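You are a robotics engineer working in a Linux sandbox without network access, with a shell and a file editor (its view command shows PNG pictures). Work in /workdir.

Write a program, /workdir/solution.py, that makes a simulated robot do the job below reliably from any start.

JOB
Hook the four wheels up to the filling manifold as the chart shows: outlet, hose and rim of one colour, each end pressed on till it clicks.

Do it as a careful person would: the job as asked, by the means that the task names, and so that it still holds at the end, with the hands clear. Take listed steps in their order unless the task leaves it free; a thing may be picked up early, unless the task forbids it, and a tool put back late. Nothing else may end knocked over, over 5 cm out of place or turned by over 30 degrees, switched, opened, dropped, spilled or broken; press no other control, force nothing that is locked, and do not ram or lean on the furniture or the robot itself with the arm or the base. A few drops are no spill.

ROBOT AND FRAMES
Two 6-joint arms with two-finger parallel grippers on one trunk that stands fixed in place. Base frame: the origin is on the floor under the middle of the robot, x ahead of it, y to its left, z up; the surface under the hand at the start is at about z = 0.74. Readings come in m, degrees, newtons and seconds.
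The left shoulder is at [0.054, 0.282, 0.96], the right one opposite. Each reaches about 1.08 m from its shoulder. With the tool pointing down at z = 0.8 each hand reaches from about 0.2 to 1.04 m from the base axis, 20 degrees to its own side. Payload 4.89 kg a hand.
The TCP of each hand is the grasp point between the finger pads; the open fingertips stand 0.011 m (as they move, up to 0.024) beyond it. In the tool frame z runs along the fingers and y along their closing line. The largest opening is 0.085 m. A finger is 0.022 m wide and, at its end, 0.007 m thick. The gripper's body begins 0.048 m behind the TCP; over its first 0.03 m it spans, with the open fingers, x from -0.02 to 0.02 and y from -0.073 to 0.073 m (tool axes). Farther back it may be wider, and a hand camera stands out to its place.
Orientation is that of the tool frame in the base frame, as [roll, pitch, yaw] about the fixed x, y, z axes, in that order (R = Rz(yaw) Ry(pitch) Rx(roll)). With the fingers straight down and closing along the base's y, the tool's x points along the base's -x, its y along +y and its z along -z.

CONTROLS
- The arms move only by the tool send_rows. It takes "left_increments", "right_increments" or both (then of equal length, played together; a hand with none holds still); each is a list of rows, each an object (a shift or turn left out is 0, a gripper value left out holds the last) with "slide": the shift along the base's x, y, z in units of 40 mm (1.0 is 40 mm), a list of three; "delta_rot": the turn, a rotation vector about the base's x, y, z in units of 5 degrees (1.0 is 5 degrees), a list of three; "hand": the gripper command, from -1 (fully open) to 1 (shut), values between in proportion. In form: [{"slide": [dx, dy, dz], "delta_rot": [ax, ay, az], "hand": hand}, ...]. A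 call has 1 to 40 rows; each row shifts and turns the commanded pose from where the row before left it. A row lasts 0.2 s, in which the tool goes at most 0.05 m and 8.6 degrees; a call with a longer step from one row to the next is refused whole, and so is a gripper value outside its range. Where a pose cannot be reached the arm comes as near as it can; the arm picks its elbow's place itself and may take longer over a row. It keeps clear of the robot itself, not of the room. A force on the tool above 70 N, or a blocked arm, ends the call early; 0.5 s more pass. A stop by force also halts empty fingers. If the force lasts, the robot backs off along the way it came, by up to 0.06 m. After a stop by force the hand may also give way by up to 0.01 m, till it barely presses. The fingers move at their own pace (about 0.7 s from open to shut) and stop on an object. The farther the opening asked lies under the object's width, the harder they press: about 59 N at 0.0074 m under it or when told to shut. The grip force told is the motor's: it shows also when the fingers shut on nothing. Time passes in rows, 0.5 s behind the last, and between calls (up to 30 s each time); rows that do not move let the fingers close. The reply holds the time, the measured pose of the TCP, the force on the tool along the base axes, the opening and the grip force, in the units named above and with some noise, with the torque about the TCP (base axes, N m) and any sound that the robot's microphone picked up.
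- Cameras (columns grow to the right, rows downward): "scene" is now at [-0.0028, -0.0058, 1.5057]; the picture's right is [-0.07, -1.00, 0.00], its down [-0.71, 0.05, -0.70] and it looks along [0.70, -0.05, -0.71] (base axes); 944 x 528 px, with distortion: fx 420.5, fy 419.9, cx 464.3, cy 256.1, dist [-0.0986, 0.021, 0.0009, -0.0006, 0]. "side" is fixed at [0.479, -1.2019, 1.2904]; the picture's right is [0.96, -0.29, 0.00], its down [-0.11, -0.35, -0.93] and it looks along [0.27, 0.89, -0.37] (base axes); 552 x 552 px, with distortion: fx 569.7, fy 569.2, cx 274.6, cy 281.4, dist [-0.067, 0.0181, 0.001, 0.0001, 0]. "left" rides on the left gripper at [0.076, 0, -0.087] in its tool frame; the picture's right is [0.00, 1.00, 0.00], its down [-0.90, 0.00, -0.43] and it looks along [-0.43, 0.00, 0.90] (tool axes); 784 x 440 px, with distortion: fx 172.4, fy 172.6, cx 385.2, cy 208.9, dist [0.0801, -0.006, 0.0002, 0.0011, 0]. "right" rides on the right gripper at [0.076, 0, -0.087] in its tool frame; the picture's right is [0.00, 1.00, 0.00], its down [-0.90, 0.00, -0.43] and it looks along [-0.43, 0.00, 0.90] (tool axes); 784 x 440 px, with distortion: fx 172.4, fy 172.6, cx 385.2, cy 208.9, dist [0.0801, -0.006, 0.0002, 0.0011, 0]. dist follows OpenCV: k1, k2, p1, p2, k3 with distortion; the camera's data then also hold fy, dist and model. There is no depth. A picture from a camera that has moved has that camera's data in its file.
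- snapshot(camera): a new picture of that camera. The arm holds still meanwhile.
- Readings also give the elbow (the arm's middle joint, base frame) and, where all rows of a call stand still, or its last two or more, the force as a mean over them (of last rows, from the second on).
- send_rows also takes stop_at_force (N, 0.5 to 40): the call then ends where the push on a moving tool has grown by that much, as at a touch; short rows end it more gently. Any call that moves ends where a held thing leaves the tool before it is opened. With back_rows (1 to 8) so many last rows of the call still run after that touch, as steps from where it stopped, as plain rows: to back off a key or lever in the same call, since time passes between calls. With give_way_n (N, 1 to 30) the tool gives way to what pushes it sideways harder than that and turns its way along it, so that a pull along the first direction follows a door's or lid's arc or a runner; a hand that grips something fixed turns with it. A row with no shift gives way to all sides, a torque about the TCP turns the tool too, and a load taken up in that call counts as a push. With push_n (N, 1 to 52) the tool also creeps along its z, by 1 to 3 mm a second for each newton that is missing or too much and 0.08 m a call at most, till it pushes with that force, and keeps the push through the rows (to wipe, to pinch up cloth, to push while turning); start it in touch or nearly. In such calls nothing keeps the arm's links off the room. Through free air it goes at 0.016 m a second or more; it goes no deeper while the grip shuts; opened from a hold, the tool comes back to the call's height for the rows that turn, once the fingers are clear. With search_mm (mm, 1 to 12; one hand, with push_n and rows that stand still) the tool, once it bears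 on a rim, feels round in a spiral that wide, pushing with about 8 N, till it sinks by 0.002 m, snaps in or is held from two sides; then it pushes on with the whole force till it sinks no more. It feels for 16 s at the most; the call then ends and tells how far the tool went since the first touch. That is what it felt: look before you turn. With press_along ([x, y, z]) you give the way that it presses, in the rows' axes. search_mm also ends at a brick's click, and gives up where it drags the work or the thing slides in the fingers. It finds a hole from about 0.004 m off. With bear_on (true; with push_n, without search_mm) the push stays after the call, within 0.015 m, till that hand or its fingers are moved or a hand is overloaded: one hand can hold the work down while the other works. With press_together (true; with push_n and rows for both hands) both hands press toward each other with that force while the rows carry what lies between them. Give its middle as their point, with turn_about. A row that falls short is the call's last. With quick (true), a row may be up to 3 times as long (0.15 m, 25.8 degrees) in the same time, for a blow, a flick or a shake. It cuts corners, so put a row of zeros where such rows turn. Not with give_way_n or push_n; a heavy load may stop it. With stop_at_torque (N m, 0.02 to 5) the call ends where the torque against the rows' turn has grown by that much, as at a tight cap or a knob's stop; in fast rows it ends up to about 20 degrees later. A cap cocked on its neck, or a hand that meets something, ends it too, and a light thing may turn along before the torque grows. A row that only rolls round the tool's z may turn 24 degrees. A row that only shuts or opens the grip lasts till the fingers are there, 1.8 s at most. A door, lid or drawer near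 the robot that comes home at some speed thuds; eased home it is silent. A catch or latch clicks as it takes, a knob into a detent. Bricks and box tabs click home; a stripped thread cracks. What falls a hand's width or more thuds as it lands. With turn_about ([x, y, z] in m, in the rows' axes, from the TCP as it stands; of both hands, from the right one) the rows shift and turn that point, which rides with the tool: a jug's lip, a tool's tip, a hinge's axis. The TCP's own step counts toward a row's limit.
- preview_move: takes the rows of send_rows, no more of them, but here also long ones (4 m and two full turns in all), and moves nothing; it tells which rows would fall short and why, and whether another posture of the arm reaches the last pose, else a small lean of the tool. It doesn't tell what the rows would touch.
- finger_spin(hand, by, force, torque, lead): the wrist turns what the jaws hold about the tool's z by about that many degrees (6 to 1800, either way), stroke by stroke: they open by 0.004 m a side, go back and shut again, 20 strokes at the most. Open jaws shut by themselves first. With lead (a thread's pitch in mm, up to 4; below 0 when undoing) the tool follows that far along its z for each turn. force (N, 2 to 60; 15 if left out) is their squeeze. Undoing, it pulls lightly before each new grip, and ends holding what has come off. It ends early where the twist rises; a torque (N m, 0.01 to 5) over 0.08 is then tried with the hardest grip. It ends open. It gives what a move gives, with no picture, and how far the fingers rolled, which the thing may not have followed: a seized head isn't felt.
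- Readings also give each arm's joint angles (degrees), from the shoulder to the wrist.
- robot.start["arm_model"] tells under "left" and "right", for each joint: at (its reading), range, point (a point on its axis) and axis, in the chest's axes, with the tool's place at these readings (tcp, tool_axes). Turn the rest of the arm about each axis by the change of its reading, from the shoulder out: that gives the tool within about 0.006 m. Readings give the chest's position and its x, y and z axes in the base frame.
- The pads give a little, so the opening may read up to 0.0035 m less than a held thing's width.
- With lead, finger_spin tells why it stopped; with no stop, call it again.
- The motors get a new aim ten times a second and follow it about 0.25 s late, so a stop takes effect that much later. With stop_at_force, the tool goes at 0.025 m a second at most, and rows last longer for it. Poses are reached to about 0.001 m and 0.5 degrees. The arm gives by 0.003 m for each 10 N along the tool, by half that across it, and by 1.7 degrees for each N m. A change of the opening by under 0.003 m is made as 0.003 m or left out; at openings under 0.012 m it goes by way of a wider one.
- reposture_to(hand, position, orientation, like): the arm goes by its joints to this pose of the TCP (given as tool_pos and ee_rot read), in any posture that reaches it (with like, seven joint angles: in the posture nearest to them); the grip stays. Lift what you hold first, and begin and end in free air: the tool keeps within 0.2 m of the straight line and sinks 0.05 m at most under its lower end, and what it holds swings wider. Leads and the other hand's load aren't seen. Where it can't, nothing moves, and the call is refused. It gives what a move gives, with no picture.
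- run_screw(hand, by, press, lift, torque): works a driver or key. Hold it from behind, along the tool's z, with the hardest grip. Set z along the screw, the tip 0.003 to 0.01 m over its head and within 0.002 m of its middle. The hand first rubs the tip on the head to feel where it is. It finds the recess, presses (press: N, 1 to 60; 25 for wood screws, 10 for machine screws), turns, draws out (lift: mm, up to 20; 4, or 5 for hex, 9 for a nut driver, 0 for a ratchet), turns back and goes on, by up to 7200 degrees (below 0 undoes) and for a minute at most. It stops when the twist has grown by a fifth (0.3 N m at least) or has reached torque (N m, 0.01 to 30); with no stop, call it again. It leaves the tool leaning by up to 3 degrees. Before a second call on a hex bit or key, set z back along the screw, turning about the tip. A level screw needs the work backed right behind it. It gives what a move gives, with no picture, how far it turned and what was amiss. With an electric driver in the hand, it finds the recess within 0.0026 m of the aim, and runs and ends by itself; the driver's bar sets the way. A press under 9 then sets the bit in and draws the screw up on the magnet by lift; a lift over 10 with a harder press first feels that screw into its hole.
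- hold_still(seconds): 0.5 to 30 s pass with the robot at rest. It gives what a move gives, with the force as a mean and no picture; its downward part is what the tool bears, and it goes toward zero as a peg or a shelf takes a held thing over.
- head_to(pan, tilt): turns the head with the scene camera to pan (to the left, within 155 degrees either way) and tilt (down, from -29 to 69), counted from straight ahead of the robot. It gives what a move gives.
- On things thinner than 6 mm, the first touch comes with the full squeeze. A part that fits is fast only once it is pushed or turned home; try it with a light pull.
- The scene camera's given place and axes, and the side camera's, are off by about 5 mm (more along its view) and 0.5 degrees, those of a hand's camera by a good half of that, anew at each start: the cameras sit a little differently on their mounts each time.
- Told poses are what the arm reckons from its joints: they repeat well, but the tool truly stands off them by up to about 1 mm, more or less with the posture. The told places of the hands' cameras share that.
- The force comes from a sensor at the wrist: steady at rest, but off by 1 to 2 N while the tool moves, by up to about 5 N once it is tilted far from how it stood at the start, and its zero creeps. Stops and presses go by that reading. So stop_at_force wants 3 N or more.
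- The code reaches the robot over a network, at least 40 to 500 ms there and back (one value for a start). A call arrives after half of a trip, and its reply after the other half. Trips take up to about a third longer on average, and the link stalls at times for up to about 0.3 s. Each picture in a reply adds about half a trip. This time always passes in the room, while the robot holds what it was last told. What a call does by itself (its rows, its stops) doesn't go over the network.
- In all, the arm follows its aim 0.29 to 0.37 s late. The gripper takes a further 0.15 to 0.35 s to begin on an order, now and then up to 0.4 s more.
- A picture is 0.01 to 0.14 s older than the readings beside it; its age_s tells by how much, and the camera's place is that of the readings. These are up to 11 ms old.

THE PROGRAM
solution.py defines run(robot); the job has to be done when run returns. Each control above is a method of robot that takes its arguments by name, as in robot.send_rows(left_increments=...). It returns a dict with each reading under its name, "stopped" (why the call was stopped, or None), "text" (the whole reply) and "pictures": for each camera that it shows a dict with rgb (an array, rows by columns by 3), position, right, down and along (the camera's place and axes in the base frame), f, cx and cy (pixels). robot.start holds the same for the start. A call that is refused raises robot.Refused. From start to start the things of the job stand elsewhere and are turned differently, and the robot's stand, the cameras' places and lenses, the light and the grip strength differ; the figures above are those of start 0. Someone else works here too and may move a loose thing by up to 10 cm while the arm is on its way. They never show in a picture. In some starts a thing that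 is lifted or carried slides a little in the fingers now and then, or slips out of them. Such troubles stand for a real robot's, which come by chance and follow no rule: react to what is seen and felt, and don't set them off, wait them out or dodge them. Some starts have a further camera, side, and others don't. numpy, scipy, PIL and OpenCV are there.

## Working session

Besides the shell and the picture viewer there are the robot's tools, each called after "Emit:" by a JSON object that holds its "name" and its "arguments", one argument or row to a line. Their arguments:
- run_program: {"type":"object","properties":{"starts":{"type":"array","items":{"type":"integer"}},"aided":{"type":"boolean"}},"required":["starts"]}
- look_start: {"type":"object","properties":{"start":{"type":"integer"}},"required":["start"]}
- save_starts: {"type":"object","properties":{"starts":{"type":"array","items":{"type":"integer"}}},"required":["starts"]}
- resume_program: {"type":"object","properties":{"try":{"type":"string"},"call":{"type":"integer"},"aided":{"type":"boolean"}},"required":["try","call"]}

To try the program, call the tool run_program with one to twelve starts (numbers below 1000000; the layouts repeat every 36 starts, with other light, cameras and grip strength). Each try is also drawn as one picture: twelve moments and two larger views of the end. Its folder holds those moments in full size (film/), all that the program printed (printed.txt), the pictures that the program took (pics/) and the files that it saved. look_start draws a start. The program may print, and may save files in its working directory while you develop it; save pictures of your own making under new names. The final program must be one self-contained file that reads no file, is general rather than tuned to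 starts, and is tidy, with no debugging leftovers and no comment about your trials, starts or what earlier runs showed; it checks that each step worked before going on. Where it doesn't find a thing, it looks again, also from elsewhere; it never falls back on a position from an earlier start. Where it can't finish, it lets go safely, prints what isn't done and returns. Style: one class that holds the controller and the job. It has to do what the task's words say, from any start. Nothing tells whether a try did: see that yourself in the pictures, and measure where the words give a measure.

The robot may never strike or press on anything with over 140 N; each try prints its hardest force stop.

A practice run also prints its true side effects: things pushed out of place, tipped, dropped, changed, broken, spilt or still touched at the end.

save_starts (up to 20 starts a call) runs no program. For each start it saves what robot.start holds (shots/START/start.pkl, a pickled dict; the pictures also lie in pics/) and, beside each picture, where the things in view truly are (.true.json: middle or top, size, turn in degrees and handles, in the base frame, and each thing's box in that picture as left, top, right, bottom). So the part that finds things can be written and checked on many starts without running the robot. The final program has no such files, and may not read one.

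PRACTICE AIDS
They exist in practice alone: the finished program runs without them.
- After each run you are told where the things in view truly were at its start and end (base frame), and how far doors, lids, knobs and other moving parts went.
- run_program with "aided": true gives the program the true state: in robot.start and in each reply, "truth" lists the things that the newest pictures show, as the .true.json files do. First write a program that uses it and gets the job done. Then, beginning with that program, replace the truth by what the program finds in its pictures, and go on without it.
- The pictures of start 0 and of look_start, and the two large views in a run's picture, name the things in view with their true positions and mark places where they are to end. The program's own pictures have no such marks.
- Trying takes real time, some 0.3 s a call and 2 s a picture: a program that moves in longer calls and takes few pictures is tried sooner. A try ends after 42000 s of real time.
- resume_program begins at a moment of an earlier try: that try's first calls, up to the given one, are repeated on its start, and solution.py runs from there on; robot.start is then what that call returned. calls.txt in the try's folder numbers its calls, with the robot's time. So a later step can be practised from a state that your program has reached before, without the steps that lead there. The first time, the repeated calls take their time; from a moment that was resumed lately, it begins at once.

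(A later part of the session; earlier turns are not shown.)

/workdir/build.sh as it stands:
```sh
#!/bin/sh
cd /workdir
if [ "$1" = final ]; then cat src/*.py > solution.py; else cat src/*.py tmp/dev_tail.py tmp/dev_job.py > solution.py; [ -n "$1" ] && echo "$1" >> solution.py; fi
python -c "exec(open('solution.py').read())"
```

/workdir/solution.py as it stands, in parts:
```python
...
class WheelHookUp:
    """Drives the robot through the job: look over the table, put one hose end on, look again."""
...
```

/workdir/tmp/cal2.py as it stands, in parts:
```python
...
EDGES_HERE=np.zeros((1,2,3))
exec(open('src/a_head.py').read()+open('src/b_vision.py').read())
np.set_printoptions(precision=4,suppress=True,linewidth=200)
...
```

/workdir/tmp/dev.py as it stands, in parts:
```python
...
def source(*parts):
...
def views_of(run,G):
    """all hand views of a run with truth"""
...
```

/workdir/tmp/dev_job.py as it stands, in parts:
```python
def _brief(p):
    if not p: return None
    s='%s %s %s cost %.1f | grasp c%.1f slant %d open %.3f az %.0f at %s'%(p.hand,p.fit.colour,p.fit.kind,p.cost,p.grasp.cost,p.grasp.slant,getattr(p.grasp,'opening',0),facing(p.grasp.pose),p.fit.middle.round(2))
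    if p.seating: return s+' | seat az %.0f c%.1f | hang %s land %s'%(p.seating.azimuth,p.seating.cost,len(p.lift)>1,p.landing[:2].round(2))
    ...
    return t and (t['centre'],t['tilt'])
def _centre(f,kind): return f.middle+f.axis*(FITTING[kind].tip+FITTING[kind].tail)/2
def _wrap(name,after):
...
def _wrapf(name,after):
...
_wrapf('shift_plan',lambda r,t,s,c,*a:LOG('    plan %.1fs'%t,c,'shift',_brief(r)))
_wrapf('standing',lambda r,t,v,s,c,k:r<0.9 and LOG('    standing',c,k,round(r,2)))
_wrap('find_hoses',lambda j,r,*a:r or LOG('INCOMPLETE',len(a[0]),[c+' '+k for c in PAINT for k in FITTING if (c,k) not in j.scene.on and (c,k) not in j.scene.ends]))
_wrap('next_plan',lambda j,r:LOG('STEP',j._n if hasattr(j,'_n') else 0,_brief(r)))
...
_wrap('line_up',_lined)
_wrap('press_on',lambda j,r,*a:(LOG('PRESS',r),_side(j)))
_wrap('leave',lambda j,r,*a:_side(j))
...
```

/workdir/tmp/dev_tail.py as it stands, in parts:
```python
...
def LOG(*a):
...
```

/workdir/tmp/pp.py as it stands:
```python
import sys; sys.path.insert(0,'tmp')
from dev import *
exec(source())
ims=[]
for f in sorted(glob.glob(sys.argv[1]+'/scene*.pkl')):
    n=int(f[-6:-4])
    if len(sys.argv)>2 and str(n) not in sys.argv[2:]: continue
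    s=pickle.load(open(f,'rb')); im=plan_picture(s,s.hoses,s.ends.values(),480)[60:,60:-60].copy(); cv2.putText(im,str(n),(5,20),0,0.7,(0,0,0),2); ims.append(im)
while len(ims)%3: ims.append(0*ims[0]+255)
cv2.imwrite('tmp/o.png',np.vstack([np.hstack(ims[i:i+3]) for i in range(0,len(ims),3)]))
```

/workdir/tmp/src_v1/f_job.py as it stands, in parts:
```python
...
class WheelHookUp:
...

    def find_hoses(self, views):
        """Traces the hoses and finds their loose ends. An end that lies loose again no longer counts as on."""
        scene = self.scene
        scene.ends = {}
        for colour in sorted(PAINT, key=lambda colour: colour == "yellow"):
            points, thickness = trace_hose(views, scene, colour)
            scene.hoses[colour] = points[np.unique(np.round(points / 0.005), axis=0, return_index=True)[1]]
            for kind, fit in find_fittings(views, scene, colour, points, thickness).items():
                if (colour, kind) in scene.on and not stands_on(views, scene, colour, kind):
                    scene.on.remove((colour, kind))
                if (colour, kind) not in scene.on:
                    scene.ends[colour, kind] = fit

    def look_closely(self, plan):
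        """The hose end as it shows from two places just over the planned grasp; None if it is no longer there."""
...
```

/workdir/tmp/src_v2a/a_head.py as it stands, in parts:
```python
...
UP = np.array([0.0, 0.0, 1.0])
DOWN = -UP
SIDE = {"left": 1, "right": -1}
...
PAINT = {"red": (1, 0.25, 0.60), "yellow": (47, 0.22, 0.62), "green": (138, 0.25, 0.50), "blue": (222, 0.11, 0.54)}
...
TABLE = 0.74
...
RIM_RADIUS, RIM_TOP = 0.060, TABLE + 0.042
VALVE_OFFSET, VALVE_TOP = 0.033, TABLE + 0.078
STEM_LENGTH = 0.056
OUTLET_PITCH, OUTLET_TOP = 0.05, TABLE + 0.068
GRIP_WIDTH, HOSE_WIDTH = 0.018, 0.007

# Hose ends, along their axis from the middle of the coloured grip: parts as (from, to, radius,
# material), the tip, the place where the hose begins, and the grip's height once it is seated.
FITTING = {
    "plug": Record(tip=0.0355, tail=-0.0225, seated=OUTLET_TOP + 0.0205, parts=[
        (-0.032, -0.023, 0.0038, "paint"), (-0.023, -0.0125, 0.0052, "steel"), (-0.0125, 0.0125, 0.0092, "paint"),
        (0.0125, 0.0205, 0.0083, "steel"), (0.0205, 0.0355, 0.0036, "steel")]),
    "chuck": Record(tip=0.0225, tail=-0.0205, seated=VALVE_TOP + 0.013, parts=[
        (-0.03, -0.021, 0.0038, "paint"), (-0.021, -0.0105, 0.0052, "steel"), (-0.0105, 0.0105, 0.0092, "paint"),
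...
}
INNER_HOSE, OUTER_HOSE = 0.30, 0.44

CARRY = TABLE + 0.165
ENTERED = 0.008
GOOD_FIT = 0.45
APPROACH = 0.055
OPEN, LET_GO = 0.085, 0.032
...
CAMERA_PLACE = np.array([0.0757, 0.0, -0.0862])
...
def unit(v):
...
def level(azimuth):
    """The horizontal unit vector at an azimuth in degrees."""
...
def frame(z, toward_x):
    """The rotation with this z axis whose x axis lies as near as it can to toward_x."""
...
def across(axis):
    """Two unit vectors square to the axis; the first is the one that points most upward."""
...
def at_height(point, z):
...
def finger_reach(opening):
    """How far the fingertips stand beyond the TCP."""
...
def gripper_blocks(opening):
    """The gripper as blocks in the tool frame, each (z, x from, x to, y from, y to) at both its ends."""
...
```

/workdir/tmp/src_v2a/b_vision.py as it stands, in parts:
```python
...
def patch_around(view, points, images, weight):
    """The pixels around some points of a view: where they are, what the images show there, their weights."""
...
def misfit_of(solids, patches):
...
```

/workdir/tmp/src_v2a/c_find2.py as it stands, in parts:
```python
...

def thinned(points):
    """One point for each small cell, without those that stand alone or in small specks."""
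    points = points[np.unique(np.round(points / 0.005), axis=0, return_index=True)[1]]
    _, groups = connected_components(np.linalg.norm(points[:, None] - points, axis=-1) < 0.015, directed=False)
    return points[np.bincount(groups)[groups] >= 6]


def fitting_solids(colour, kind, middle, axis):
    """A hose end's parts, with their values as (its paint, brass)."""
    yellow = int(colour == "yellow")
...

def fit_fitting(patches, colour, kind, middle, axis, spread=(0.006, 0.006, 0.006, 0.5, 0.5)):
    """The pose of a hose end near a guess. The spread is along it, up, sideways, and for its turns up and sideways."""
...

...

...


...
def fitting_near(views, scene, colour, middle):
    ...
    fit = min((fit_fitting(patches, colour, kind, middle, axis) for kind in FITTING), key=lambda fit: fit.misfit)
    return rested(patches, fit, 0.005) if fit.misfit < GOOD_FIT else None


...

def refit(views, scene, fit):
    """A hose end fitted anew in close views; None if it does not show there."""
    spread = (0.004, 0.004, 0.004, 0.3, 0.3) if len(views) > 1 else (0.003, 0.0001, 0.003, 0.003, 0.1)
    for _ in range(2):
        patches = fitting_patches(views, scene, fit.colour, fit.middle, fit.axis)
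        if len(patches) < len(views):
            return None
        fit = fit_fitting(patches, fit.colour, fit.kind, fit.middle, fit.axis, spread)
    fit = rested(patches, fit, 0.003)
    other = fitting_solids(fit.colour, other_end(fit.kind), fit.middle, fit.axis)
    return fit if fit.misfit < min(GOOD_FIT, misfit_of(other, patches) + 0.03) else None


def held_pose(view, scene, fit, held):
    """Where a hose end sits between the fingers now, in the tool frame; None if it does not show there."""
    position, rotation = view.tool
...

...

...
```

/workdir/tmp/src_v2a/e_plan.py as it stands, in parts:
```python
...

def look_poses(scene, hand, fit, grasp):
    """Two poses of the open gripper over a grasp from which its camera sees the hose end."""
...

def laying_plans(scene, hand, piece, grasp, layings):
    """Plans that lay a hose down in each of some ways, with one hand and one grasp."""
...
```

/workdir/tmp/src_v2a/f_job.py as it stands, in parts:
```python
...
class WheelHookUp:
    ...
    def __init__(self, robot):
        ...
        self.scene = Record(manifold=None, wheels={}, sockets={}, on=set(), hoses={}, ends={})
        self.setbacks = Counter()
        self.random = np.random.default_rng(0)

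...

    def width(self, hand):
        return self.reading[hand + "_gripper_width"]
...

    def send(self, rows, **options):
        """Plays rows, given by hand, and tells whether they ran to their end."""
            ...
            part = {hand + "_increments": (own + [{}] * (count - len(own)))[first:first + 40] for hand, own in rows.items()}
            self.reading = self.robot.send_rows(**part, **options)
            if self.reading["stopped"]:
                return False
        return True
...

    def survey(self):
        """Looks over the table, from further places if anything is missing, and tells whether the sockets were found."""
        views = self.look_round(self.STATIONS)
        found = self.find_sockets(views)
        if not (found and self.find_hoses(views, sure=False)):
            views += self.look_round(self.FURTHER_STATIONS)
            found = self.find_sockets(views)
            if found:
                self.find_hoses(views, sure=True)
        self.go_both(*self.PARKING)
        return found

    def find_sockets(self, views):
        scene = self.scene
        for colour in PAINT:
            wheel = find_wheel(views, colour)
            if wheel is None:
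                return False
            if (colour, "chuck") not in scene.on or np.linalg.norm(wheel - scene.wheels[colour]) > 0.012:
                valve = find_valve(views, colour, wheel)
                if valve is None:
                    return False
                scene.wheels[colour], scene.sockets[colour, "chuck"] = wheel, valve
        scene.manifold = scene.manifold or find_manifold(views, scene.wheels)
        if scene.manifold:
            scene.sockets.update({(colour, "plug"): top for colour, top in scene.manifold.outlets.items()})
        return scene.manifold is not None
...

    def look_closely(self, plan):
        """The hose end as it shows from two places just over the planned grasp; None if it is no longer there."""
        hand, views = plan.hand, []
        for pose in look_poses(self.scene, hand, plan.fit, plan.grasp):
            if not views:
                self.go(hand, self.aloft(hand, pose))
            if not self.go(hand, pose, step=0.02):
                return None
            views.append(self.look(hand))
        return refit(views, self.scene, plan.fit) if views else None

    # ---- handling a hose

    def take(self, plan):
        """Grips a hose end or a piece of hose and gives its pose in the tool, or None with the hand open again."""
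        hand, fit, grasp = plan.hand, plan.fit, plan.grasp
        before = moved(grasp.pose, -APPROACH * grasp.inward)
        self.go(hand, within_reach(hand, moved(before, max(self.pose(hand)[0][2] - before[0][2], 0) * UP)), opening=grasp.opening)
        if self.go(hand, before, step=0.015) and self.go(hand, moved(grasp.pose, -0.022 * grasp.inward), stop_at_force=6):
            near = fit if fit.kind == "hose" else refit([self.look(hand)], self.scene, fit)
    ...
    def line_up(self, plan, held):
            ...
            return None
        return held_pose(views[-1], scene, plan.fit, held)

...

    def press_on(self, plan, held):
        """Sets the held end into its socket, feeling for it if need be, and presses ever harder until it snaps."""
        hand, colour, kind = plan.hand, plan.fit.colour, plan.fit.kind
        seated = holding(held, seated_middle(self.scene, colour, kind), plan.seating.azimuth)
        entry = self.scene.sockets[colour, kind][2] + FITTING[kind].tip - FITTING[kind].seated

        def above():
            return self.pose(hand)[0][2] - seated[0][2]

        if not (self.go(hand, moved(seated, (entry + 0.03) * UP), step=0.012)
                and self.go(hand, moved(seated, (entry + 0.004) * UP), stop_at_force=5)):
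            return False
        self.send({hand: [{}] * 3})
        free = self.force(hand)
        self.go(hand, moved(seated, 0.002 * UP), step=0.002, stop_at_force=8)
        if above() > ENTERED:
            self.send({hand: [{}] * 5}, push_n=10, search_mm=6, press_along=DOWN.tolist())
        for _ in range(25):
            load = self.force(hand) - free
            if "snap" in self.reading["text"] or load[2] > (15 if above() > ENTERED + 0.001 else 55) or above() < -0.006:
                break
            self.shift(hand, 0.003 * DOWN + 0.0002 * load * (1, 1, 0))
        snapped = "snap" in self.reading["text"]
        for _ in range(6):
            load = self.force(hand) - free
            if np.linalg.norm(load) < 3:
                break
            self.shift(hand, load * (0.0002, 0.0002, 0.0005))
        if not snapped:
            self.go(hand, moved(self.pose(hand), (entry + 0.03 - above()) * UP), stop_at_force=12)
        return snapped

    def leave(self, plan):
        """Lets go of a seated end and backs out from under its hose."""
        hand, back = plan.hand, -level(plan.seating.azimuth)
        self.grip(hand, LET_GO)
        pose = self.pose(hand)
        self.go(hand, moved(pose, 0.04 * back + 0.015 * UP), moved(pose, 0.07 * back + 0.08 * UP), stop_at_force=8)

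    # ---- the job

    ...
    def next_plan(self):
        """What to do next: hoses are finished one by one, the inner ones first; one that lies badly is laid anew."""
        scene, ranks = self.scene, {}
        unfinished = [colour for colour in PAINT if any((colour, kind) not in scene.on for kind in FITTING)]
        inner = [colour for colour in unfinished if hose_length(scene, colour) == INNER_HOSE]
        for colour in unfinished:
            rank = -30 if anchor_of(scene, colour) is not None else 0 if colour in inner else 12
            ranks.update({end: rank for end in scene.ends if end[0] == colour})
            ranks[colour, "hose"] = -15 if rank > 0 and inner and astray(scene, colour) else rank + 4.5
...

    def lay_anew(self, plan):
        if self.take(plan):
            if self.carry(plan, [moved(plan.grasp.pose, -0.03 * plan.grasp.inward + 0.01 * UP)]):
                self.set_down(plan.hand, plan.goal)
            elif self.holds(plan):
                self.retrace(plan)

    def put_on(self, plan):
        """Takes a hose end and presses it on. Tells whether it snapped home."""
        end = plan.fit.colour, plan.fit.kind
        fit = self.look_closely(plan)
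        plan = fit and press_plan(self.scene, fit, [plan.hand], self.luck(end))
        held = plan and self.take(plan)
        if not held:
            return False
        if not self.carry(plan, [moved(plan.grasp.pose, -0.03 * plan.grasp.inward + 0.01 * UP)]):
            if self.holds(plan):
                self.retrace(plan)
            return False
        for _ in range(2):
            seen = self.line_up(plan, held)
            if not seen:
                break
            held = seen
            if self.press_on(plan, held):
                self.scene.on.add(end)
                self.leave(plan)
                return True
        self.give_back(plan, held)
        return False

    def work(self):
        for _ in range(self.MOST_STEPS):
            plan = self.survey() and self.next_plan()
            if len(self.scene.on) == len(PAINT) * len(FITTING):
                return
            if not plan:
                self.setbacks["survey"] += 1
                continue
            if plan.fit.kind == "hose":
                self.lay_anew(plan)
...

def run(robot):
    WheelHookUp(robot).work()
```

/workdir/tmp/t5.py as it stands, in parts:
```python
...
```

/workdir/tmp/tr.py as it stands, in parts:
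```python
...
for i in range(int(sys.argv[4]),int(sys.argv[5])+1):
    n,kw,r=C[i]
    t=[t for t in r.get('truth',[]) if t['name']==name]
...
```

```bash
cd /workdir && cat > tmp/sv.py <<'E'
import sys,re; sys.path.insert(0,'tmp')
from dev import *
def surveys(run,G):
    """(number, views, scene, truth) for each survey of a run"""
    V={v.call:v for v in views_of(run,G)}; L=open(run+'/log.txt').read().split('\n'); n=0; ids=None
    for l in L:
        if l.startswith(' > survey'): ids=[]
        m=re.match(r'   #(\d+) snap (left|right)',l)
        if m and ids is not None: ids.append(int(m.group(1)))
        if l.startswith('SURVEY'):
            n+=1; views=[V[i] for i in ids]; T={}
            for v in views: T.update(v.truth)
            yield n,views,pickle.load(open(run+'/scene%02d.pkl'%n,'rb')),T
            ids=None
E
cat > tmp/t9.py <<'E'
import sys,re; sys.path.insert(0,'tmp')
from sv import *
G={}; exec(source('a','b','c','d','e'),G); globals().update(G)
for run in sys.argv[1:]:
    for n,views,scene,T in surveys(run,G):
        if n not in (1,4,7,12): continue
        views=views[:6]; out=[]
        for c in PAINT:
            w=find_wheel(views,c); v=None if w is None else find_valve(views,c,w); t=T[c+'-rimmed wheel']
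            tv=np.array(t['centre'])+0.033*level(t['yaw']-90)
            if v is not None: scene.sockets[c,'chuck']=v; scene.wheels[c]=w
            s='%s %s'%(c[0],'None' if v is None else '%4.1f %4.1f'%tuple((v-tv)[:2]*1000))
            for k in FITTING:
                pts=scene.hoses[c]; cnt=(np.linalg.norm(pts-seated_middle(scene,c,k)-0.055*UP,axis=1)<0.03).sum()
                s+=' %s%.1f/%-2d'%(k[0].upper() if (c,k) in scene.on else k[0],standing(views,scene,c,k),cnt)
            out.append(s)
        print(run[-2:],'%2d'%n,' | '.join(out))
E
(python tmp/t9.py runs/012_start1 runs/012_start0 > tmp/a.txt &  python tmp/t9.py runs/012_start2 runs/012_start17 > tmp/b.txt; wait); cat tmp/a.txt tmp/b.txt
```

```text
t1  1 r -2.1  0.1 p0.1/0  c0.4/0  | y -2.2 -0.5 p0.1/0  c0.2/0  | g -2.0  0.0 p0.0/0  c0.5/0  | b -2.0 -0.4 p0.0/0  c0.2/0 
t1  4 r -2.3  0.1 p0.1/0  c0.4/0  | y -2.4 -0.2 P1.0/24 c0.2/0  | g -1.8 -0.1 p0.0/0  c0.5/0  | b -2.2 -0.2 P1.0/14 C1.0/22
t1  7 r -2.2  0.2 p0.1/0  c0.4/0  | y -2.3 -0.3 P1.0/13 c0.2/0  | g -1.6  0.0 p0.0/0  c0.5/0  | b -1.9 -0.4 P0.8/10 C1.0/19
t1 12 r -2.1  0.3 p0.0/0  c0.4/0  | y -2.0 -0.2 P1.0/20 c0.0/0  | g -1.5 -0.3 p0.0/0  c0.5/0  | b -1.8 -0.3 P0.7/13 C1.0/22
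t0  1 r -2.6  0.8 p0.0/0  c0.6/0  | y -2.0  1.4 p0.1/0  c0.0/0  | g -0.4  1.0 p0.0/0  c0.5/0  | b -0.6  1.0 p0.0/0  c0.0/0 
t0  4 r -3.0  0.7 p0.0/0  c0.4/0  | y -2.4  1.5 P1.0/25 c0.0/0  | g -0.5  0.7 p0.0/0  c0.2/0  | b -0.9  1.3 p0.0/0  c0.0/0 
t0  7 r -2.8  1.4 p0.0/0  c0.6/0  | y -2.1  2.7 P0.9/31 C1.0/28 | g -1.5  0.6 p0.0/0  c0.3/0  | b  2.6 -3.3 P1.0/26 c0.6/0 
t0 12 r -2.6  0.7 p0.0/0  c0.4/0  | y -2.0  2.2 P0.9/29 C1.0/24 | g -1.4  0.7 p0.0/0  c0.3/0  | b  2.7 -4.4 P1.0/21 c0.7/0 bash:  4512 Killed                     python tmp/t9.py runs/012_start2 runs/012_start17 > tmp/b.txt
```

```bash
cd /workdir && cat > tmp/ed1.py <<'E'
import re
def sub(path, old, new):
    s=open(path).read(); assert s.count(old)==1,(path,s.count(old),old[:60]); open(path,'w').write(s.replace(old,new))
def subdef(path, name, new, indent=''):
    s=open(path).read()
    m=re.search(r'^%sdef %s\(.*?(?=^%s(?:def |# ----|class |@|[A-Z_]+ = )|^def |\Z)'%(indent,name,indent), s, re.S|re.M); assert m,name
    gap='\n\n\n' if not indent else '\n\n'
    rest=s[m.end():]
    if indent and rest.startswith('def '): gap='\n\n\n'
    open(path,'w').write(s[:m.start()]+(new.strip('\n')+(gap if rest else '\n') if new else '')+rest)
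E
cat > tmp/e.py <<'E'
from ed1 import *
a,c,e,f='src/a_head.py','src/c_find2.py','src/e_plan.py','src/f_job.py'
sub(a,'VALVE_OFFSET, VALVE_TOP = 0.033','VALVE_OFFSET, VALVE_TOP = 0.034')
sub(a,'GRIP_WIDTH, HOSE_WIDTH = 0.018, 0.007','GRIP_WIDTH, FERRULE_WIDTH, HOSE_WIDTH = 0.018, 0.0104, 0.007')
sub(a,'''# material), the tip, the place where the hose begins, and the grip's height once it is seated.''','''# material), the tip, the shoulder between grip and ferrule, and the grip's height once it is seated.''')
sub(a,'tip=0.0355, tail=-0.0225,','tip=0.0355, shoulder=-0.0125,')
sub(a,'tip=0.0225, tail=-0.0205,','tip=0.0225, shoulder=-0.0105,')
sub(a,'ENTERED = 0.008\n','')
subdef(c,'thinned','''
def thinned(points):
    """One point for each small cell, without those that stand alone or in small specks."""
    if not len(points):
        return points
    points = points[np.unique(np.round(points / 0.005), axis=0, return_index=True)[1]]
    _, groups = connected_components(np.linalg.norm(points[:, None] - points, axis=-1) < 0.015, directed=False)
    return points[np.bincount(groups)[groups] >= 6]
''')
subdef(c,'fit_fitting','''
def fit_fitting(patches, colour, kind, middle, axis, spread=(0.006, 0.006, 0.006, 0.5, 0.5), toward=None):
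    """The pose of a hose end near a guess.

    The spread is along it, up (or toward a given side), sideways, and for its turns up and sideways.
    """
    up, sideways = across(axis) if toward is None else frame(axis, toward).T[:2]

    def pose(x):
        return middle + x[:3] @ [axis, up, sideways], unit(axis + x[3:] @ [up, sideways])

    x, misfit = fit_solids(lambda x: fitting_solids(colour, kind, *pose(x)), patches, spread)
    return Record(colour=colour, kind=kind, middle=pose(x)[0], axis=pose(x)[1], misfit=misfit)
''')
subdef(c,'rested','''
def rested(patches, fit):
    """A hose end that fits about as well lying flat on the table is taken to lie so; none reaches into the table."""
    if fit.middle[2] + 0.02 * abs(fit.axis[2]) < TABLE + GRIP_WIDTH / 2 + 0.007:
        flat = fit_fitting(patches, fit.colour, fit.kind, at_height(fit.middle, TABLE + GRIP_WIDTH / 2),
                           unit(fit.axis * (1, 1, 0)), (0.004, 1e-6, 0.004, 1e-5, 0.3))
        if flat.misfit < fit.misfit + 0.03 or abs(fit.axis[2]) < 0.07:
            return flat
    lowest = min(points[:, 2].min() for points, _ in fitting_solids(fit.colour, fit.kind, fit.middle, fit.axis)[2:])
    fit.middle = fit.middle + max(TABLE - lowest, 0) * UP
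    return fit
''')
sub(c,'return rested(patches, fit, 0.005) if','return rested(patches, fit) if')
subdef(c,'refit','''
def refit(views, scene, fit):
    """A hose end fitted anew in close views, of which a single one leaves its depth and slope; None if it is gone."""
    alone = len(views) == 1
    spread = (0.003, 0.0001, 0.003, 0.003, 0.1) if alone else (0.004, 0.004, 0.004, 0.3, 0.3)
    toward = views[0].place - fit.middle if alone and abs(fit.axis[2]) > 0.4 else None
    for _ in range(2):
        patches = fitting_patches(views, scene, fit.colour, fit.middle, fit.axis)
        if len(patches) < len(views):
            return None
        fit = fit_fitting(patches, fit.colour, fit.kind, fit.middle, fit.axis, spread, toward)
    fit = fit if alone else rested(patches, fit)
    other = fitting_solids(fit.colour, other_end(fit.kind), fit.middle, fit.axis)
    return fit if fit.misfit < min(GOOD_FIT, misfit_of(other, patches) + 0.03) else None
''')
subdef(c,'held_pose','''
def held_pose(view, fit, held):
    """Where a hose end has slid to between the fingers, in the tool frame; None if it does not show there."""
    position, rotation = view.tool

    def solids(slide):
        middle = position + rotation @ (held.middle + slide * held.axis)
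        return fitting_solids(fit.colour, fit.kind, middle, rotation @ held.axis)

    in_shade = [np.minimum(2.5 * view.paint[colour], 1) for colour in (fit.colour, "yellow")]
    patch = patch_around(view, np.vstack([points for slide in (-0.008, 0.008) for points, _ in solids(slide)]),
                         in_shade, view.open)
    if fit.colour != "yellow":
        patch.ground[:, 1] = patch.shown[:, 1]
    rough = min(np.linspace(-0.012, 0.012, 13), key=lambda slide: misfit_of(solids(slide), [patch]))
    x, misfit = fit_solids(lambda x: solids(rough + x[0]), [patch], [0.003])
    return Record(middle=held.middle + (rough + x[0]) * held.axis, axis=held.axis) if misfit < 0.72 else None
''')
subdef(c,'standing','''
def standing(scene, colour, kind):
    """Whether the traced hose rises from right over its socket, as it does from an end that is on."""
    over = seated_middle(scene, colour, kind) + 0.055 * UP
    return (np.linalg.norm(scene.hoses[colour] - over, axis=1) < 0.03).sum() >= 3
''')
subdef(e,'look_poses','''
def look_poses(scene, hand, fit):
    """Two poses of the open gripper from which its camera sees a hose end from either side, if there is room."""
    soft = np.vstack(list(scene.hoses.values()))
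    screens = cKDTree(soft[np.linalg.norm(soft - fit.middle, axis=1) > 0.035])
    options = []
    for azimuth, height in product(range(-120, 121, 30), (0.12, 0.15, 0.19, 0.25)):
        rotation, sideways = leaning(azimuth, 15), level(azimuth + 90)
        cameras = [fit.middle + height * (UP + aside * sideways - 0.2 * level(azimuth)) for aside in (0.55, 0, -0.55)]
        poses = [(camera - rotation @ CAMERA_PLACE, rotation) for camera in cameras]
        if can_reach(scene, hand, poses) and room_of(scene, poses, OPEN) > 0.012:
            way = poses + [moved(pose, rise * UP) for pose in poses[::2] for rise in (0.05, 0.1)]
            sight = np.linspace(fit.middle, cameras[::2], 16)[1:].reshape(-1, 3)
            cost = (20 * height + abs(fit.axis @ sideways) + abs(azimuth) / 180
                    + 0.3 * count_inside(gripper_blocks(OPEN), way, soft, 0.012)
                    + 1.5 * (clearance(scene, sight) < 0.008).sum() + 0.5 * (screens.query(sight)[0] < 0.012).sum())
            options.append((cost, poses[::2]))
    return min(options, key=lambda option: option[0], default=(0, []))[1]
''')
sub(e,'''def laying_plans(''','''def reseat_plan(scene, colour, kind, last_azimuth, luck):
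    """The cheapest way to grip an end that stands in its socket by its ferrule, across the way it was last held.

    The pads then set it upright, and their lowest corners bear on its shoulder, so that it cannot slide.
    """
    scene = Record(**{**vars(scene), "on": scene.on - {(colour, kind)}})
    fit, axis = Record(colour=colour, kind=kind), unit([1, 0, 1])
    held = Record(axis=axis, middle=(0.011, 0, finger_reach(FERRULE_WIDTH)) - FITTING[kind].shoulder * axis)
    arch = scene.hoses[colour]
    arch = arch[np.linalg.norm((arch - scene.sockets[colour, kind])[:, :2], axis=1) > 0.025]
    plans = [Record(hand=hand, fit=fit, seating=seating,
                    cost=seating.cost + luck() + 4 * (level(seating.azimuth) @ level(last_azimuth)) ** 2
                    + 0.08 * count_inside(gripper_blocks(LET_GO), seating.way, arch) - SIDE[hand] * seating.place[1])
             for hand, seating in product(SIDE, seatings_of(scene, fit, held)) if can_reach(scene, hand, seating.way)]
    return min(plans, key=lambda plan: plan.cost, default=None)


def laying_plans(''')
I='    '
sub(f,'''        self.setbacks = Counter()
''','''        self.pressed = set()
        self.stuck = {}
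        self.snaps = 0
        self.setbacks = Counter()
''')
sub(f,'''            self.reading = self.robot.send_rows(**part, **options)
''','''            self.reading = self.robot.send_rows(**part, **options)
            self.snaps += "snap" in self.reading["text"]
''')
sub(f,'''    def width(self, hand):''','''    def height(self, hand):
        return self.reading[hand + "_tool_pos"][2]

    def width(self, hand):''')
subdef(f,'survey','''
    def survey(self):
        """Looks over the table, from further places if anything is missing, and tells whether the sockets were found."""
        views = []
        for stations in (self.STATIONS, self.FURTHER_STATIONS):
            views += self.look_round(stations)
            found = self.find_sockets(views)
            if found and self.find_hoses(views):
                break
        self.go_both(*self.PARKING)
        return found
''',I)
subdef(f,'find_sockets','''
    def find_sockets(self, views):
        scene = self.scene
        for colour in PAINT:
            wheel = find_wheel(views, colour)
            valve = None if wheel is None else find_valve(views, colour, wheel)
            if valve is None:
                return False
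            scene.wheels[colour], scene.sockets[colour, "chuck"] = wheel, valve
        scene.manifold = scene.manifold or find_manifold(views, scene.wheels)
        if scene.manifold:
            scene.sockets.update({(colour, "plug"): top for colour, top in scene.manifold.outlets.items()})
        return scene.manifold is not None
''',I)
subdef(f,'find_hoses','''
    def find_hoses(self, views):
        """Traces the hoses and tells whether every end shows: on where it was pressed on, and loose otherwise."""
        scene = self.scene
        scene.on, scene.ends = set(self.pressed), {}
        for colour in sorted(PAINT, key=lambda colour: colour == "yellow"):
            points, thickness = trace_hose(views, scene, colour)
            scene.hoses[colour] = thinned(points)
            scene.on -= {(colour, kind) for kind in FITTING if not standing(scene, colour, kind)}
            if any((colour, kind) not in scene.on for kind in FITTING):
                loose = find_fittings(views, scene, colour, points, thickness)
                scene.ends.update({(colour, kind): fit for kind, fit in loose.items() if (colour, kind) not in scene.on})
        return scene.on == self.pressed and len(scene.on) + len(scene.ends) == len(ENDS)
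''',I)
subdef(f,'look_closely','''
    def look_closely(self, plan):
        """The hose end as it shows from two places near it; None if it is no longer there, or is the other end."""
        hand, fit, views = plan.hand, plan.fit, []
        poses = look_poses(self.scene, hand, fit)
        if not poses:
            return fit
        self.go(hand, self.aloft(hand, poses[0]))
        for pose in poses:
            if not self.go(hand, pose, step=0.02):
                return None
            views.append(self.look(hand))
        fits = refit(views, self.scene, fit), fitting_near(views, self.scene, fit.colour, fit.middle)
        best = min(filter(None, fits), key=lambda fit: fit.misfit, default=None)
        return best if best and best.kind == fit.kind else None
''',I)
sub(f,'''        self.go(hand, within_reach(hand, moved(before, max(self.pose(hand)[0][2] - before[0][2], 0) * UP)), opening=grasp.opening)
''','''        self.go(hand, self.aloft(hand, self.pose(hand)), self.aloft(hand, before), opening=grasp.opening)
''')
sub(f,'return held_pose(views[-1], scene, plan.fit, held)','return held_pose(views[-1], plan.fit, held)')
subdef(f,'press_on','''
    def press_on(self, plan, held):
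        """Sets the held end into its socket, feeling for it if need be, and presses. Tells whether it went in."""
        hand, colour, kind = plan.hand, plan.fit.colour, plan.fit.kind
        position, rotation = holding(held, seated_middle(self.scene, colour, kind), plan.seating.azimuth)
        tip = held.middle + FITTING[kind].tip * held.axis
        seat, mouth = position[2], (self.scene.sockets[colour, kind] - rotation @ tip)[2]
        if not (self.go(hand, (at_height(position, mouth + 0.03), rotation), step=0.012)
                and self.go(hand, (at_height(position, mouth + 0.004), rotation), stop_at_force=5)):
            return False
        free, snaps = self.force_at_rest(hand), self.snaps
        self.go(hand, (position + 0.002 * UP, rotation), step=0.002, stop_at_force=8)
        if self.height(hand) > mouth - 0.0016:
            self.send({hand: [{}] * 5}, push_n=10, search_mm=6, press_along=DOWN.tolist())
            self.send({hand: self.rows_to(hand, [(placed(self.pose(hand), tip) - rotation @ tip, rotation)]) + [{}] * 2})
        push = self.press_down(hand, free, snaps, seat, 15)
        if push > 15 and self.height(hand) < mouth - 0.001:
            self.press_down(hand, free, snaps, seat, 48)
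            self.stuck[colour, kind] = plan.seating.azimuth
        elif self.snaps == snaps:
            self.ease_off(hand, free)
            self.go(hand, (at_height(self.pose(hand)[0], mouth + 0.03), rotation), step=0.003, stop_at_force=5)
            return False
        if self.snaps > snaps:
            self.stuck.pop((colour, kind), None)
        self.pressed.add((colour, kind))
        self.ease_off(hand, free)
        return True

    def press_down(self, hand, free, snaps, seat, limit):
        """Presses ever harder, with no force sideways, until a snap, a limit, or the hand sinks past its seat.

        The force on the free tool and the snaps heard so far are given. Gives the last push.
        """
        for _ in range(25):
            load = self.force(hand) - free
            if self.snaps > snaps or load[2] > limit or self.height(hand) < seat - 0.003:
                break
            self.shift(hand, 0.003 * DOWN + 0.0002 * load * (1, 1, 0))
        return load[2]

    def ease_off(self, hand, free):
        for _ in range(6):
            load = self.force(hand) - free
            if np.linalg.norm(load) < 3:
                break
            self.shift(hand, load * (0.0002, 0.0002, 0.0005))
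''',I)
sub(f,'''    def send(self, rows, **options):''','''    def force_at_rest(self, hand):
        self.send({hand: [{}] * 3})
        return self.force(hand)

    def send(self, rows, **options):''')
sub(a,'INNER_HOSE, OUTER_HOSE','ENDS = list(product(PAINT, FITTING))\nINNER_HOSE, OUTER_HOSE')
s=open(f).read(); i=s.index('    def lay_anew'); j=s.index('def run(robot)')
s=s[:i]+'''    def lay_anew(self, plan):
        """Takes a hose by a piece and lays it out straight. As no end is put on by that, it tells False."""
        if self.take(plan):
            if self.carry(plan, [moved(plan.grasp.pose, -0.03 * plan.grasp.inward + 0.01 * UP)]):
                self.set_down(plan.hand, plan.goal)
            elif self.holds(plan):
                self.retrace(plan)
        return False

    def put_on(self, plan):
        """Takes a hose end and presses it on. Tells whether it went into its socket."""
        fit = self.look_closely(plan)
        plan = fit and press_plan(self.scene, fit, [plan.hand], self.luck((fit.colour, fit.kind)))
        held = plan and self.take(plan)
        if not held:
            return False
        if not self.carry(plan, [moved(plan.grasp.pose, -0.03 * plan.grasp.inward + 0.01 * UP)]):
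            if self.holds(plan):
                self.retrace(plan)
            return False
        for _ in range(2):
            seen = self.line_up(plan, held)
            if not seen:
                break
            held = seen
            if self.press_on(plan, held):
                self.leave(plan)
                return True
        self.give_back(plan, held)
        return False

    def reseat(self, plan):
        """Grips an end that is stuck short of its snap by its ferrule and presses harder. Tells whether it snapped."""
        hand, end, seated = plan.hand, (plan.fit.colour, plan.fit.kind), plan.seating.way[0]
        pose, snaps = moved(seated, 0.008 * UP), self.snaps
        before = moved(pose, 0.01 * UP - APPROACH * level(plan.seating.azimuth))
        self.stuck[end] = plan.seating.azimuth
        self.go(hand, self.aloft(hand, before), opening=LET_GO)
        if self.go(hand, before, pose, stop_at_force=6):
            free = self.force_at_rest(hand)
            self.grip(hand, 0)
            if abs(self.width(hand) - FERRULE_WIDTH) < 0.0025:
                self.press_down(hand, free, snaps, seated[0][2], 58)
            self.ease_off(hand, free)
            self.leave(plan)
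        if self.snaps > snaps:
            del self.stuck[end]
        return end not in self.stuck

    def step(self, plan):
        """Carries a plan out and takes the hand away empty."""
        hand, task = plan.hand, (plan.fit.colour, plan.fit.kind)
        action = self.reseat if task in self.scene.on else self.put_on if task in ENDS else self.lay_anew
        try:
            self.setbacks[task] += not action(plan)
        except self.robot.Refused as refusal:
            print("A move was refused:", refusal)
            self.setbacks[task] += 1
            if 0.004 < self.width(hand) < LET_GO - 0.01:
                self.set_down(hand, (at_height(self.pose(hand)[0], TABLE + 0.04), self.pose(hand)[1]))
        if self.width(hand) < LET_GO - 0.01:
            self.grip(hand, LET_GO)
        self.withdraw(hand)

    def missing(self):
        return [end for end in ENDS if end not in self.scene.on or end in self.stuck]

    def work(self):
        for steps_left in range(self.MOST_STEPS, -1, -1):
            found = self.survey()
            if not self.missing():
                return
            plan = found and steps_left and self.next_plan()
            if plan:
                self.step(plan)
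            else:
                self.setbacks["survey"] += 1
        print("Not done: these hose ends are not clicked on: " + ", ".join(" ".join(end) for end in self.missing()))


'''+s[j:]
open(f,'w').write(s)
sub(f,'''        scene, ranks = self.scene, {}
''','''        scene, ranks = self.scene, {}
        for end, azimuth in self.stuck.items():
            plan = end in scene.on and self.setbacks[end] < 5 and reseat_plan(scene, *end, azimuth, self.luck(end))
            if plan:
                return plan
''')
d='tmp/dev_job.py'
sub(d,"    s='%s %s %s cost","    if not hasattr(p,'grasp'): return '%s %s %s RESEAT cost %.1f az %.0f'%(p.hand,p.fit.colour,p.fit.kind,p.cost,p.seating.azimuth)\n    s='%s %s %s cost")
sub(d,"(FITTING[kind].tip+FITTING[kind].tail)/2","(0.0065 if kind=='plug' else 0.001)")
sub(d,"_wrapf('standing',lambda r,t,v,s,c,k:r<0.9 and LOG('    standing',c,k,round(r,2)))\n","_wrap('reseat',lambda j,r,*a:LOG('RESEATED',r))\n")
sub(d,"LOG('PRESS',r)","LOG('PRESS',r,j.stuck or '')")
E
cd tmp && cp e.py e_run.py && cd .. && PYTHONPATH=tmp python tmp/e.py && ./build.sh && sed -n '/def next_plan/,/return best.plan/p' src/f_job.py | head -12
```

```text
    def next_plan(self):
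        """What to do next: hoses are finished one by one, the inner ones first; one that lies badly is laid anew."""
        scene, ranks = self.scene, {}
        for end, azimuth in self.stuck.items():
            plan = end in scene.on and self.setbacks[end] < 5 and reseat_plan(scene, *end, azimuth, self.luck(end))
            if plan:
                return plan
        unfinished = [colour for colour in PAINT if any((colour, kind) not in scene.on for kind in FITTING)]
        inner = [colour for colour in unfinished if hose_length(scene, colour) == INNER_HOSE]
        for colour in unfinished:
            rank = -30 if anchor_of(scene, colour) is not None else 0 if colour in inner else 12
            ranks.update({end: rank for end in scene.ends if end[0] == colour})
```

```bash
cd /workdir && ./build.sh "WheelHookUp.MOST_STEPS=1" && cat >> solution.py <<'E'

def _run(robot):
    st = robot.start = dict(robot.start)
    st['pictures'] = {h: robot.snapshot(camera=h)['pictures'][h] for h in SIDE}
    job = WheelHookUp(robot)
    if st['left_gripper_width'] < 0.03: hand, end, az, on = 'left', ('blue', 'plug'), -110, []
    elif st['right_tool_pos'][1] > -0.13: hand, end, az, on = 'right', ('blue', 'chuck'), 90, [('yellow', 'plug'), ('yellow', 'chuck')]
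    else: hand, end, az, on = 'right', ('blue', 'chuck'), 90, [('yellow', 'plug'), ('yellow', 'chuck'), ('blue', 'plug')]
    job.pressed = set(on + [end]); job.stuck = {end: az}
    job.leave(Record(hand=hand, seating=Record(azimuth=az))); job.withdraw(hand); job.work()
E
```

```text
(no output)
```

Emit:
{"name": "resume_program", "arguments": {
  "try": "012_start17",
  "call": 44,
  "aided": true
}}

```text
start 17: the program ran to its end; ended at 228 s after 61 calls; force stops 0; side effects: none; picture: runs/013_start17/film.png
truly, at the start (base frame, m): red filling hose middle [0.663, 0.175, 0.744]; red hose plug middle [0.69, 0.423, 0.749], turned -179.0 degrees; red valve chuck middle [0.64, -0.065, 0.749], turned 178.0 degrees; green filling hose middle [0.686, 0.028, 0.744]; green hose plug middle [0.699, 0.277, 0.749], turned -176.0 degrees; green valve chuck middle [0.674, -0.213, 0.749], turned -179.0 degrees; yellow filling hose middle [0.745, 0.311, 0.745]; yellow hose plug middle [0.756, 0.489, 0.749], turned -177.0 degrees; yellow valve chuck middle [0.73, 0.14, 0.749], turned 180.0 degrees; blue filling hose middle [0.726, -0.111, 0.745]; blue hose plug middle [0.719, 0.068, 0.749], turned -169.0 degrees; blue valve chuck middle [0.729, -0.282, 0.749], turned -173.0 degrees; green-rimmed wheel middle [0.855, -0.215, 0.779], turned -90.0 degrees; blue-rimmed wheel middle [0.931, -0.034, 0.779], turned -90.0 degrees
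truly, at the end (base frame, m): red filling hose middle [0.663, 0.175, 0.744]; red hose plug middle [0.69, 0.423, 0.749], turned -179.0 degrees; red valve chuck middle [0.64, -0.065, 0.749], turned 178.0 degrees; green filling hose middle [0.686, 0.028, 0.744]; green hose plug middle [0.699, 0.277, 0.749], turned 177.0 degrees; green valve chuck middle [0.674, -0.213, 0.749], turned 177.0 degrees; yellow filling hose middle [0.745, 0.311, 0.745]; yellow hose plug middle [0.756, 0.489, 0.749], turned -177.0 degrees; yellow valve chuck middle [0.73, 0.14, 0.749], turned 180.0 degrees; blue filling hose middle [0.775, -0.082, 0.865]; blue hose plug middle [0.8, 0.025, 0.822], turned -107.0 degrees; blue valve chuck middle [0.738, -0.194, 0.762], turned -86.0 degrees
Not done: these hose ends are not clicked on: red plug, red chuck, yellow plug, yellow chuck, green plug, green chuck, blue chuck
```

Emit:
{"name": "resume_program", "arguments": {
  "try": "012_start0",
  "call": 154,
  "aided": true
}}

```text
start 0: the program ran to its end; ended at 514 s after 34 calls; force stops 0; side effects: none; picture: runs/014_start0/film.png
truly, at the start (base frame, m): red filling hose middle [0.659, 0.156, 0.744]; red hose plug middle [0.655, 0.405, 0.749], turned -172.0 degrees; red valve chuck middle [0.666, -0.086, 0.749], turned -175.0 degrees; green filling hose middle [0.706, -0.086, 0.744]; green hose plug middle [0.699, 0.163, 0.749], turned -171.0 degrees; green valve chuck middle [0.713, -0.328, 0.749], turned -174.0 degrees; yellow filling hose middle [0.75, 0.227, 0.745]; yellow hose plug middle [0.757, 0.406, 0.749], turned -175.0 degrees; yellow valve chuck middle [0.74, 0.056, 0.749], turned -179.0 degrees; blue filling hose middle [0.726, -0.255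, 0.745]; blue hose plug middle [0.722, -0.076, 0.749], turned -171.0 degrees; blue valve chuck middle [0.726, -0.427, 0.749], turned -174.0 degrees; green-rimmed wheel middle [0.867, -0.271, 0.779], turned -93.0 degrees; red-rimmed wheel middle [0.855, 0.265, 0.779], turned -90.0 degrees
truly, at the end (base frame, m): red filling hose middle [0.659, 0.156, 0.744]; red hose plug middle [0.655, 0.405, 0.749], turned -172.0 degrees; red valve chuck middle [0.666, -0.086, 0.749], turned -175.0 degrees; green filling hose middle [0.714, -0.086, 0.744]; green hose plug middle [0.699, 0.161, 0.749], turned -167.0 degrees; green valve chuck middle [0.713, -0.328, 0.749], turned -178.0 degrees; yellow filling hose middle [0.878, 0.017, 0.897]; yellow hose plug middle [0.8, 0.025, 0.822], turned -111.0 degrees; yellow valve chuck middle [0.912, 0.078, 0.83], turned 177.0 degrees; blue filling hose middle [0.859, -0.012, 0.875]; blue hose plug middle [0.764, 0.053, 0.766], turned 3.0 degrees; blue valve chuck middle [0.917, -0.093, 0.832], turned -88.0 degrees
Not done: these hose ends are not clicked on: red plug, red chuck, green plug, green chuck, blue plug, blue chuck
```

Emit:
{"name": "resume_program", "arguments": {
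  "try": "012_start2",
  "call": 204,
  "aided": true
}}

```text
start 2: the program ran to its end; ended at 617 s after 30 calls; force stops 0; side effects: none; picture: runs/015_start2/film.png
truly, at the start (base frame, m): red filling hose middle [0.655, 0.009, 0.745]; red hose plug middle [0.632, 0.254, 0.749], turned -166.0 degrees; red valve chuck middle [0.636, -0.216, 0.75], turned -106.0 degrees; green filling hose middle [0.665, -0.071, 0.748]; green hose plug middle [0.624, 0.169, 0.749], turned -66.0 degrees; green valve chuck middle [0.681, -0.31, 0.749], turned -159.0 degrees; yellow filling hose middle [0.705, 0.205, 0.745]; yellow hose plug middle [0.687, 0.383, 0.749], turned -167.0 degrees; yellow valve chuck middle [0.719, 0.034, 0.749], turned -171.0 degrees; blue filling hose middle [0.739, -0.243, 0.745]; blue hose plug middle [0.731, -0.064, 0.749], turned -169.0 degrees; blue valve chuck middle [0.743, -0.414, 0.749], turned -173.0 degrees; green-rimmed wheel middle [0.855, -0.315, 0.779], turned -90.0 degrees; red-rimmed wheel middle [0.832, 0.215, 0.779], turned -90.0 degrees
truly, at the end (base frame, m): red filling hose middle [0.655, 0.009, 0.745]; red hose plug middle [0.632, 0.254, 0.749], turned -173.0 degrees; red valve chuck middle [0.636, -0.216, 0.75], turned -100.0 degrees; green filling hose middle [0.665, -0.071, 0.748]; green hose plug middle [0.624, 0.169, 0.749], turned -66.0 degrees; green valve chuck middle [0.681, -0.31, 0.749], turned -166.0 degrees; yellow filling hose middle [0.839, 0.01, 0.92]; yellow hose plug middle [0.8, -0.025, 0.822], turned 111.0 degrees; yellow valve chuck middle [0.894, 0.045, 0.83], turned 67.0 degrees; blue filling hose middle [0.855, -0.08, 0.918]; blue hose plug middle [0.8,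 -0.075, 0.822], turned 100.0 degrees; blue valve chuck middle [0.898, -0.136, 0.834], turned 179.0 degrees
Not done: these hose ends are not clicked on: red plug, red chuck, green plug, green chuck, blue chuck
```

```bash
cd /workdir && for r in 013_start17 014_start0 015_start2; do echo == $r; grep -v '^    end\|^    plan\|snap \(left\|right\)' runs/$r/log.txt | awk '/^SURVEY|^STEP|^INCOM/{print;next} /> reseat/,/^RESEATED/' | cut -c1-170; done
```

```text
== 013_start17
INCOMPLETE 6 ['blue chuck']
SURVEY True on bp {}
STEP 1 left blue plug RESEAT cost 0.3 az -20
 > reseat
   #26 l t155 20  [0.7381, 0.046, 1.0197] F [-0.4, 0.8, -0.5] w 0.0319  
   #27 l t163 7 {'stop_at_force': 6} [0.7903, 0.0289, 0.8737] F [-0.7, 0.2, -0.5] w 0.0319  
   #28 l t165 3  [0.7902, 0.029, 0.8736] F [-0.7, 0.2, -0.5] w 0.0319  
   #29 l t166 1  [0.7903, 0.0291, 0.8738] F [0.0, 0.5, 0.3] w 0.0108  
   #30 l t168 4  [0.7901, 0.0291, 0.8737] F [-0.9, 0.5, 5.1] w 0.0108  
   #31 l t169 4  [0.7899, 0.0292, 0.8736] F [-1.0, 0.7, 10.1] w 0.0108  
   #32 l t171 4  [0.7898, 0.0292, 0.8736] F [-1.1, 0.9, 14.9] w 0.0108  
   #33 l t172 4  [0.7898, 0.0292, 0.8735] F [-1.6, 1.0, 19.9] w 0.0108  
   #34 l t174 4  [0.7898, 0.0292, 0.8734] F [-1.4, 1.3, 25.1] w 0.0108  
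   #35 l t176 4  [0.7899, 0.0299, 0.8729] F [-1.5, 0.1, 30.0] w 0.0108  
   #36 l t177 4  [0.7901, 0.0295, 0.8694] F [0.3, 0.9, 29.4] w 0.0108  ['heard: snap']
   #37 l t179 7  [0.7903, 0.0294, 0.8695] F [3.7, -2.2, 3.7] w 0.0108  
   #38 l t181 4  [0.7905, 0.0293, 0.8696] F [0.5, -0.1, 0.6] w 0.0108  
 > leave
   #39 l t182 1  [0.7905, 0.0293, 0.8696] F [-0.4, 0.3, -0.2] w 0.0325  
   #40 l t188 6 {'stop_at_force': 8} [0.7249, 0.0528, 0.9498] F [-0.8, -0.6, -0.5] w 0.0325  
RESEATED True
INCOMPLETE 6 ['blue chuck']
INCOMPLETE 12 ['blue chuck']
SURVEY True on bp {('blue', 'plug'): 0}
== 014_start0
SURVEY True on bc yc yp {}
STEP 1 right blue chuck RESEAT cost 0.7 az 10
 > reseat
   #17 r t472 20  [0.8517, -0.1025, 1.0195] F [0.6, 2.6, -1.3] w 0.0321  
   #18 r t481 7 {'stop_at_force': 6} [0.9055, -0.0945, 0.8745] F [-1.6, 2.4, -1.2] w 0.0321  
   #19 r t482 3  [0.9056, -0.0945, 0.8745] F [-1.2, 2.3, -1.0] w 0.0321  
   #20 r t484 1  [0.9055, -0.0949, 0.8764] F [-1.2, 2.2, 1.3] w 0.0057  
 > leave
   #21 r t485 1  [0.9058, -0.0942, 0.8737] F [0.4, 2.6, -1.5] w 0.0321  
   #22 r t491 6 {'stop_at_force': 8} [0.8369, -0.1065, 0.9542] F [1.6, 2.4, -2.1] w 0.0321  
RESEATED False
SURVEY True on bc yc yp {('blue', 'chuck'): 1}
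== 015_start2
SURVEY True on bc bp yc yp {}
STEP 1 right blue chuck RESEAT cost 1.1 az 20
 > reseat
   #17 r t583 18  [0.8348, -0.1684, 1.0194] F [0.3, -0.1, -0.5] w 0.032  
   #18 r t592 7 {'stop_at_force': 6} [0.8826, -0.1529, 0.8752] F [0.6, 0.1, -0.5] w 0.032 stopped in row 7 (right hand): the force on the tool changed 
RESEATED False
SURVEY True on bc bp yc yp {('blue', 'chuck'): 1}
```

```bash
cd /workdir && sed -i "s/n,kw,r=C\[i\]/n,kw,r=C[i]\n    if h+'_force' not in r: continue/" tmp/tr.py && for a in "014_start0 3 22" "015_start2 3 19"; do set -- $a; python tmp/tr.py runs/$1 'blue valve chuck' right $2 $3 | sed 's/ \[[^]]*\] F.*G [0-9.]*//' | awk '{k=$6 $7 $8 $9} k!=p{print} {p=k}'; python tmp/t5.py runs/$1 | grep 'blue-rim' | head -5 | cut -c1-80; done; python tmp/pp.py runs/014_start0 1 2; cp tmp/o.png tmp/o1.png; python tmp/pp.py runs/015_start2 1 2; python -c "
import cv2,numpy as np
a,b=cv2.imread('tmp/o1.png'),cv2.imread('tmp/o.png'); cv2.imwrite('tmp/o.png',np.vstack([a[:400,:1104],b[:400,:1104]]))"
```

```text
3 send [0.9149, -0.1078, 0.8308] ([0.914, -0.09, 0.833], 10, -87.0) 
18 send [0.9055, -0.0945, 0.8745] ([0.915, -0.091, 0.833], 9, -88.0) 
20 send [0.9055, -0.0949, 0.8764] ([0.917, -0.093, 0.832], 8, -88.0) 
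0 blue-rimmed wheel ((0.948, -0.092, 0.779), 0) -87.0
{'red valve chuck', 'blue-rimmed wheel', 'yellow filling hose', 'yellow-rimmed w
3 send [0.8958, -0.1599, 0.8366] ([0.895, -0.14, 0.834], 19, -177.0) 
18 send [0.8826, -0.1529, 0.8752] ([0.898, -0.136, 0.834], 20, 179.0) 
19 send [0.8827, -0.1527, 1.02] ([0.898, -0.136, 0.834], 19, 179.0) 
0 blue-rimmed wheel ((0.929, -0.145, 0.779), 0) -88.0
18 blue-rimmed wheel ((0.929, -0.142, 0.779), 0) -91.0
{'yellow-rimmed wheel', 'red filling hose', 'blue-rimmed wheel', 'yellow hose pl
```

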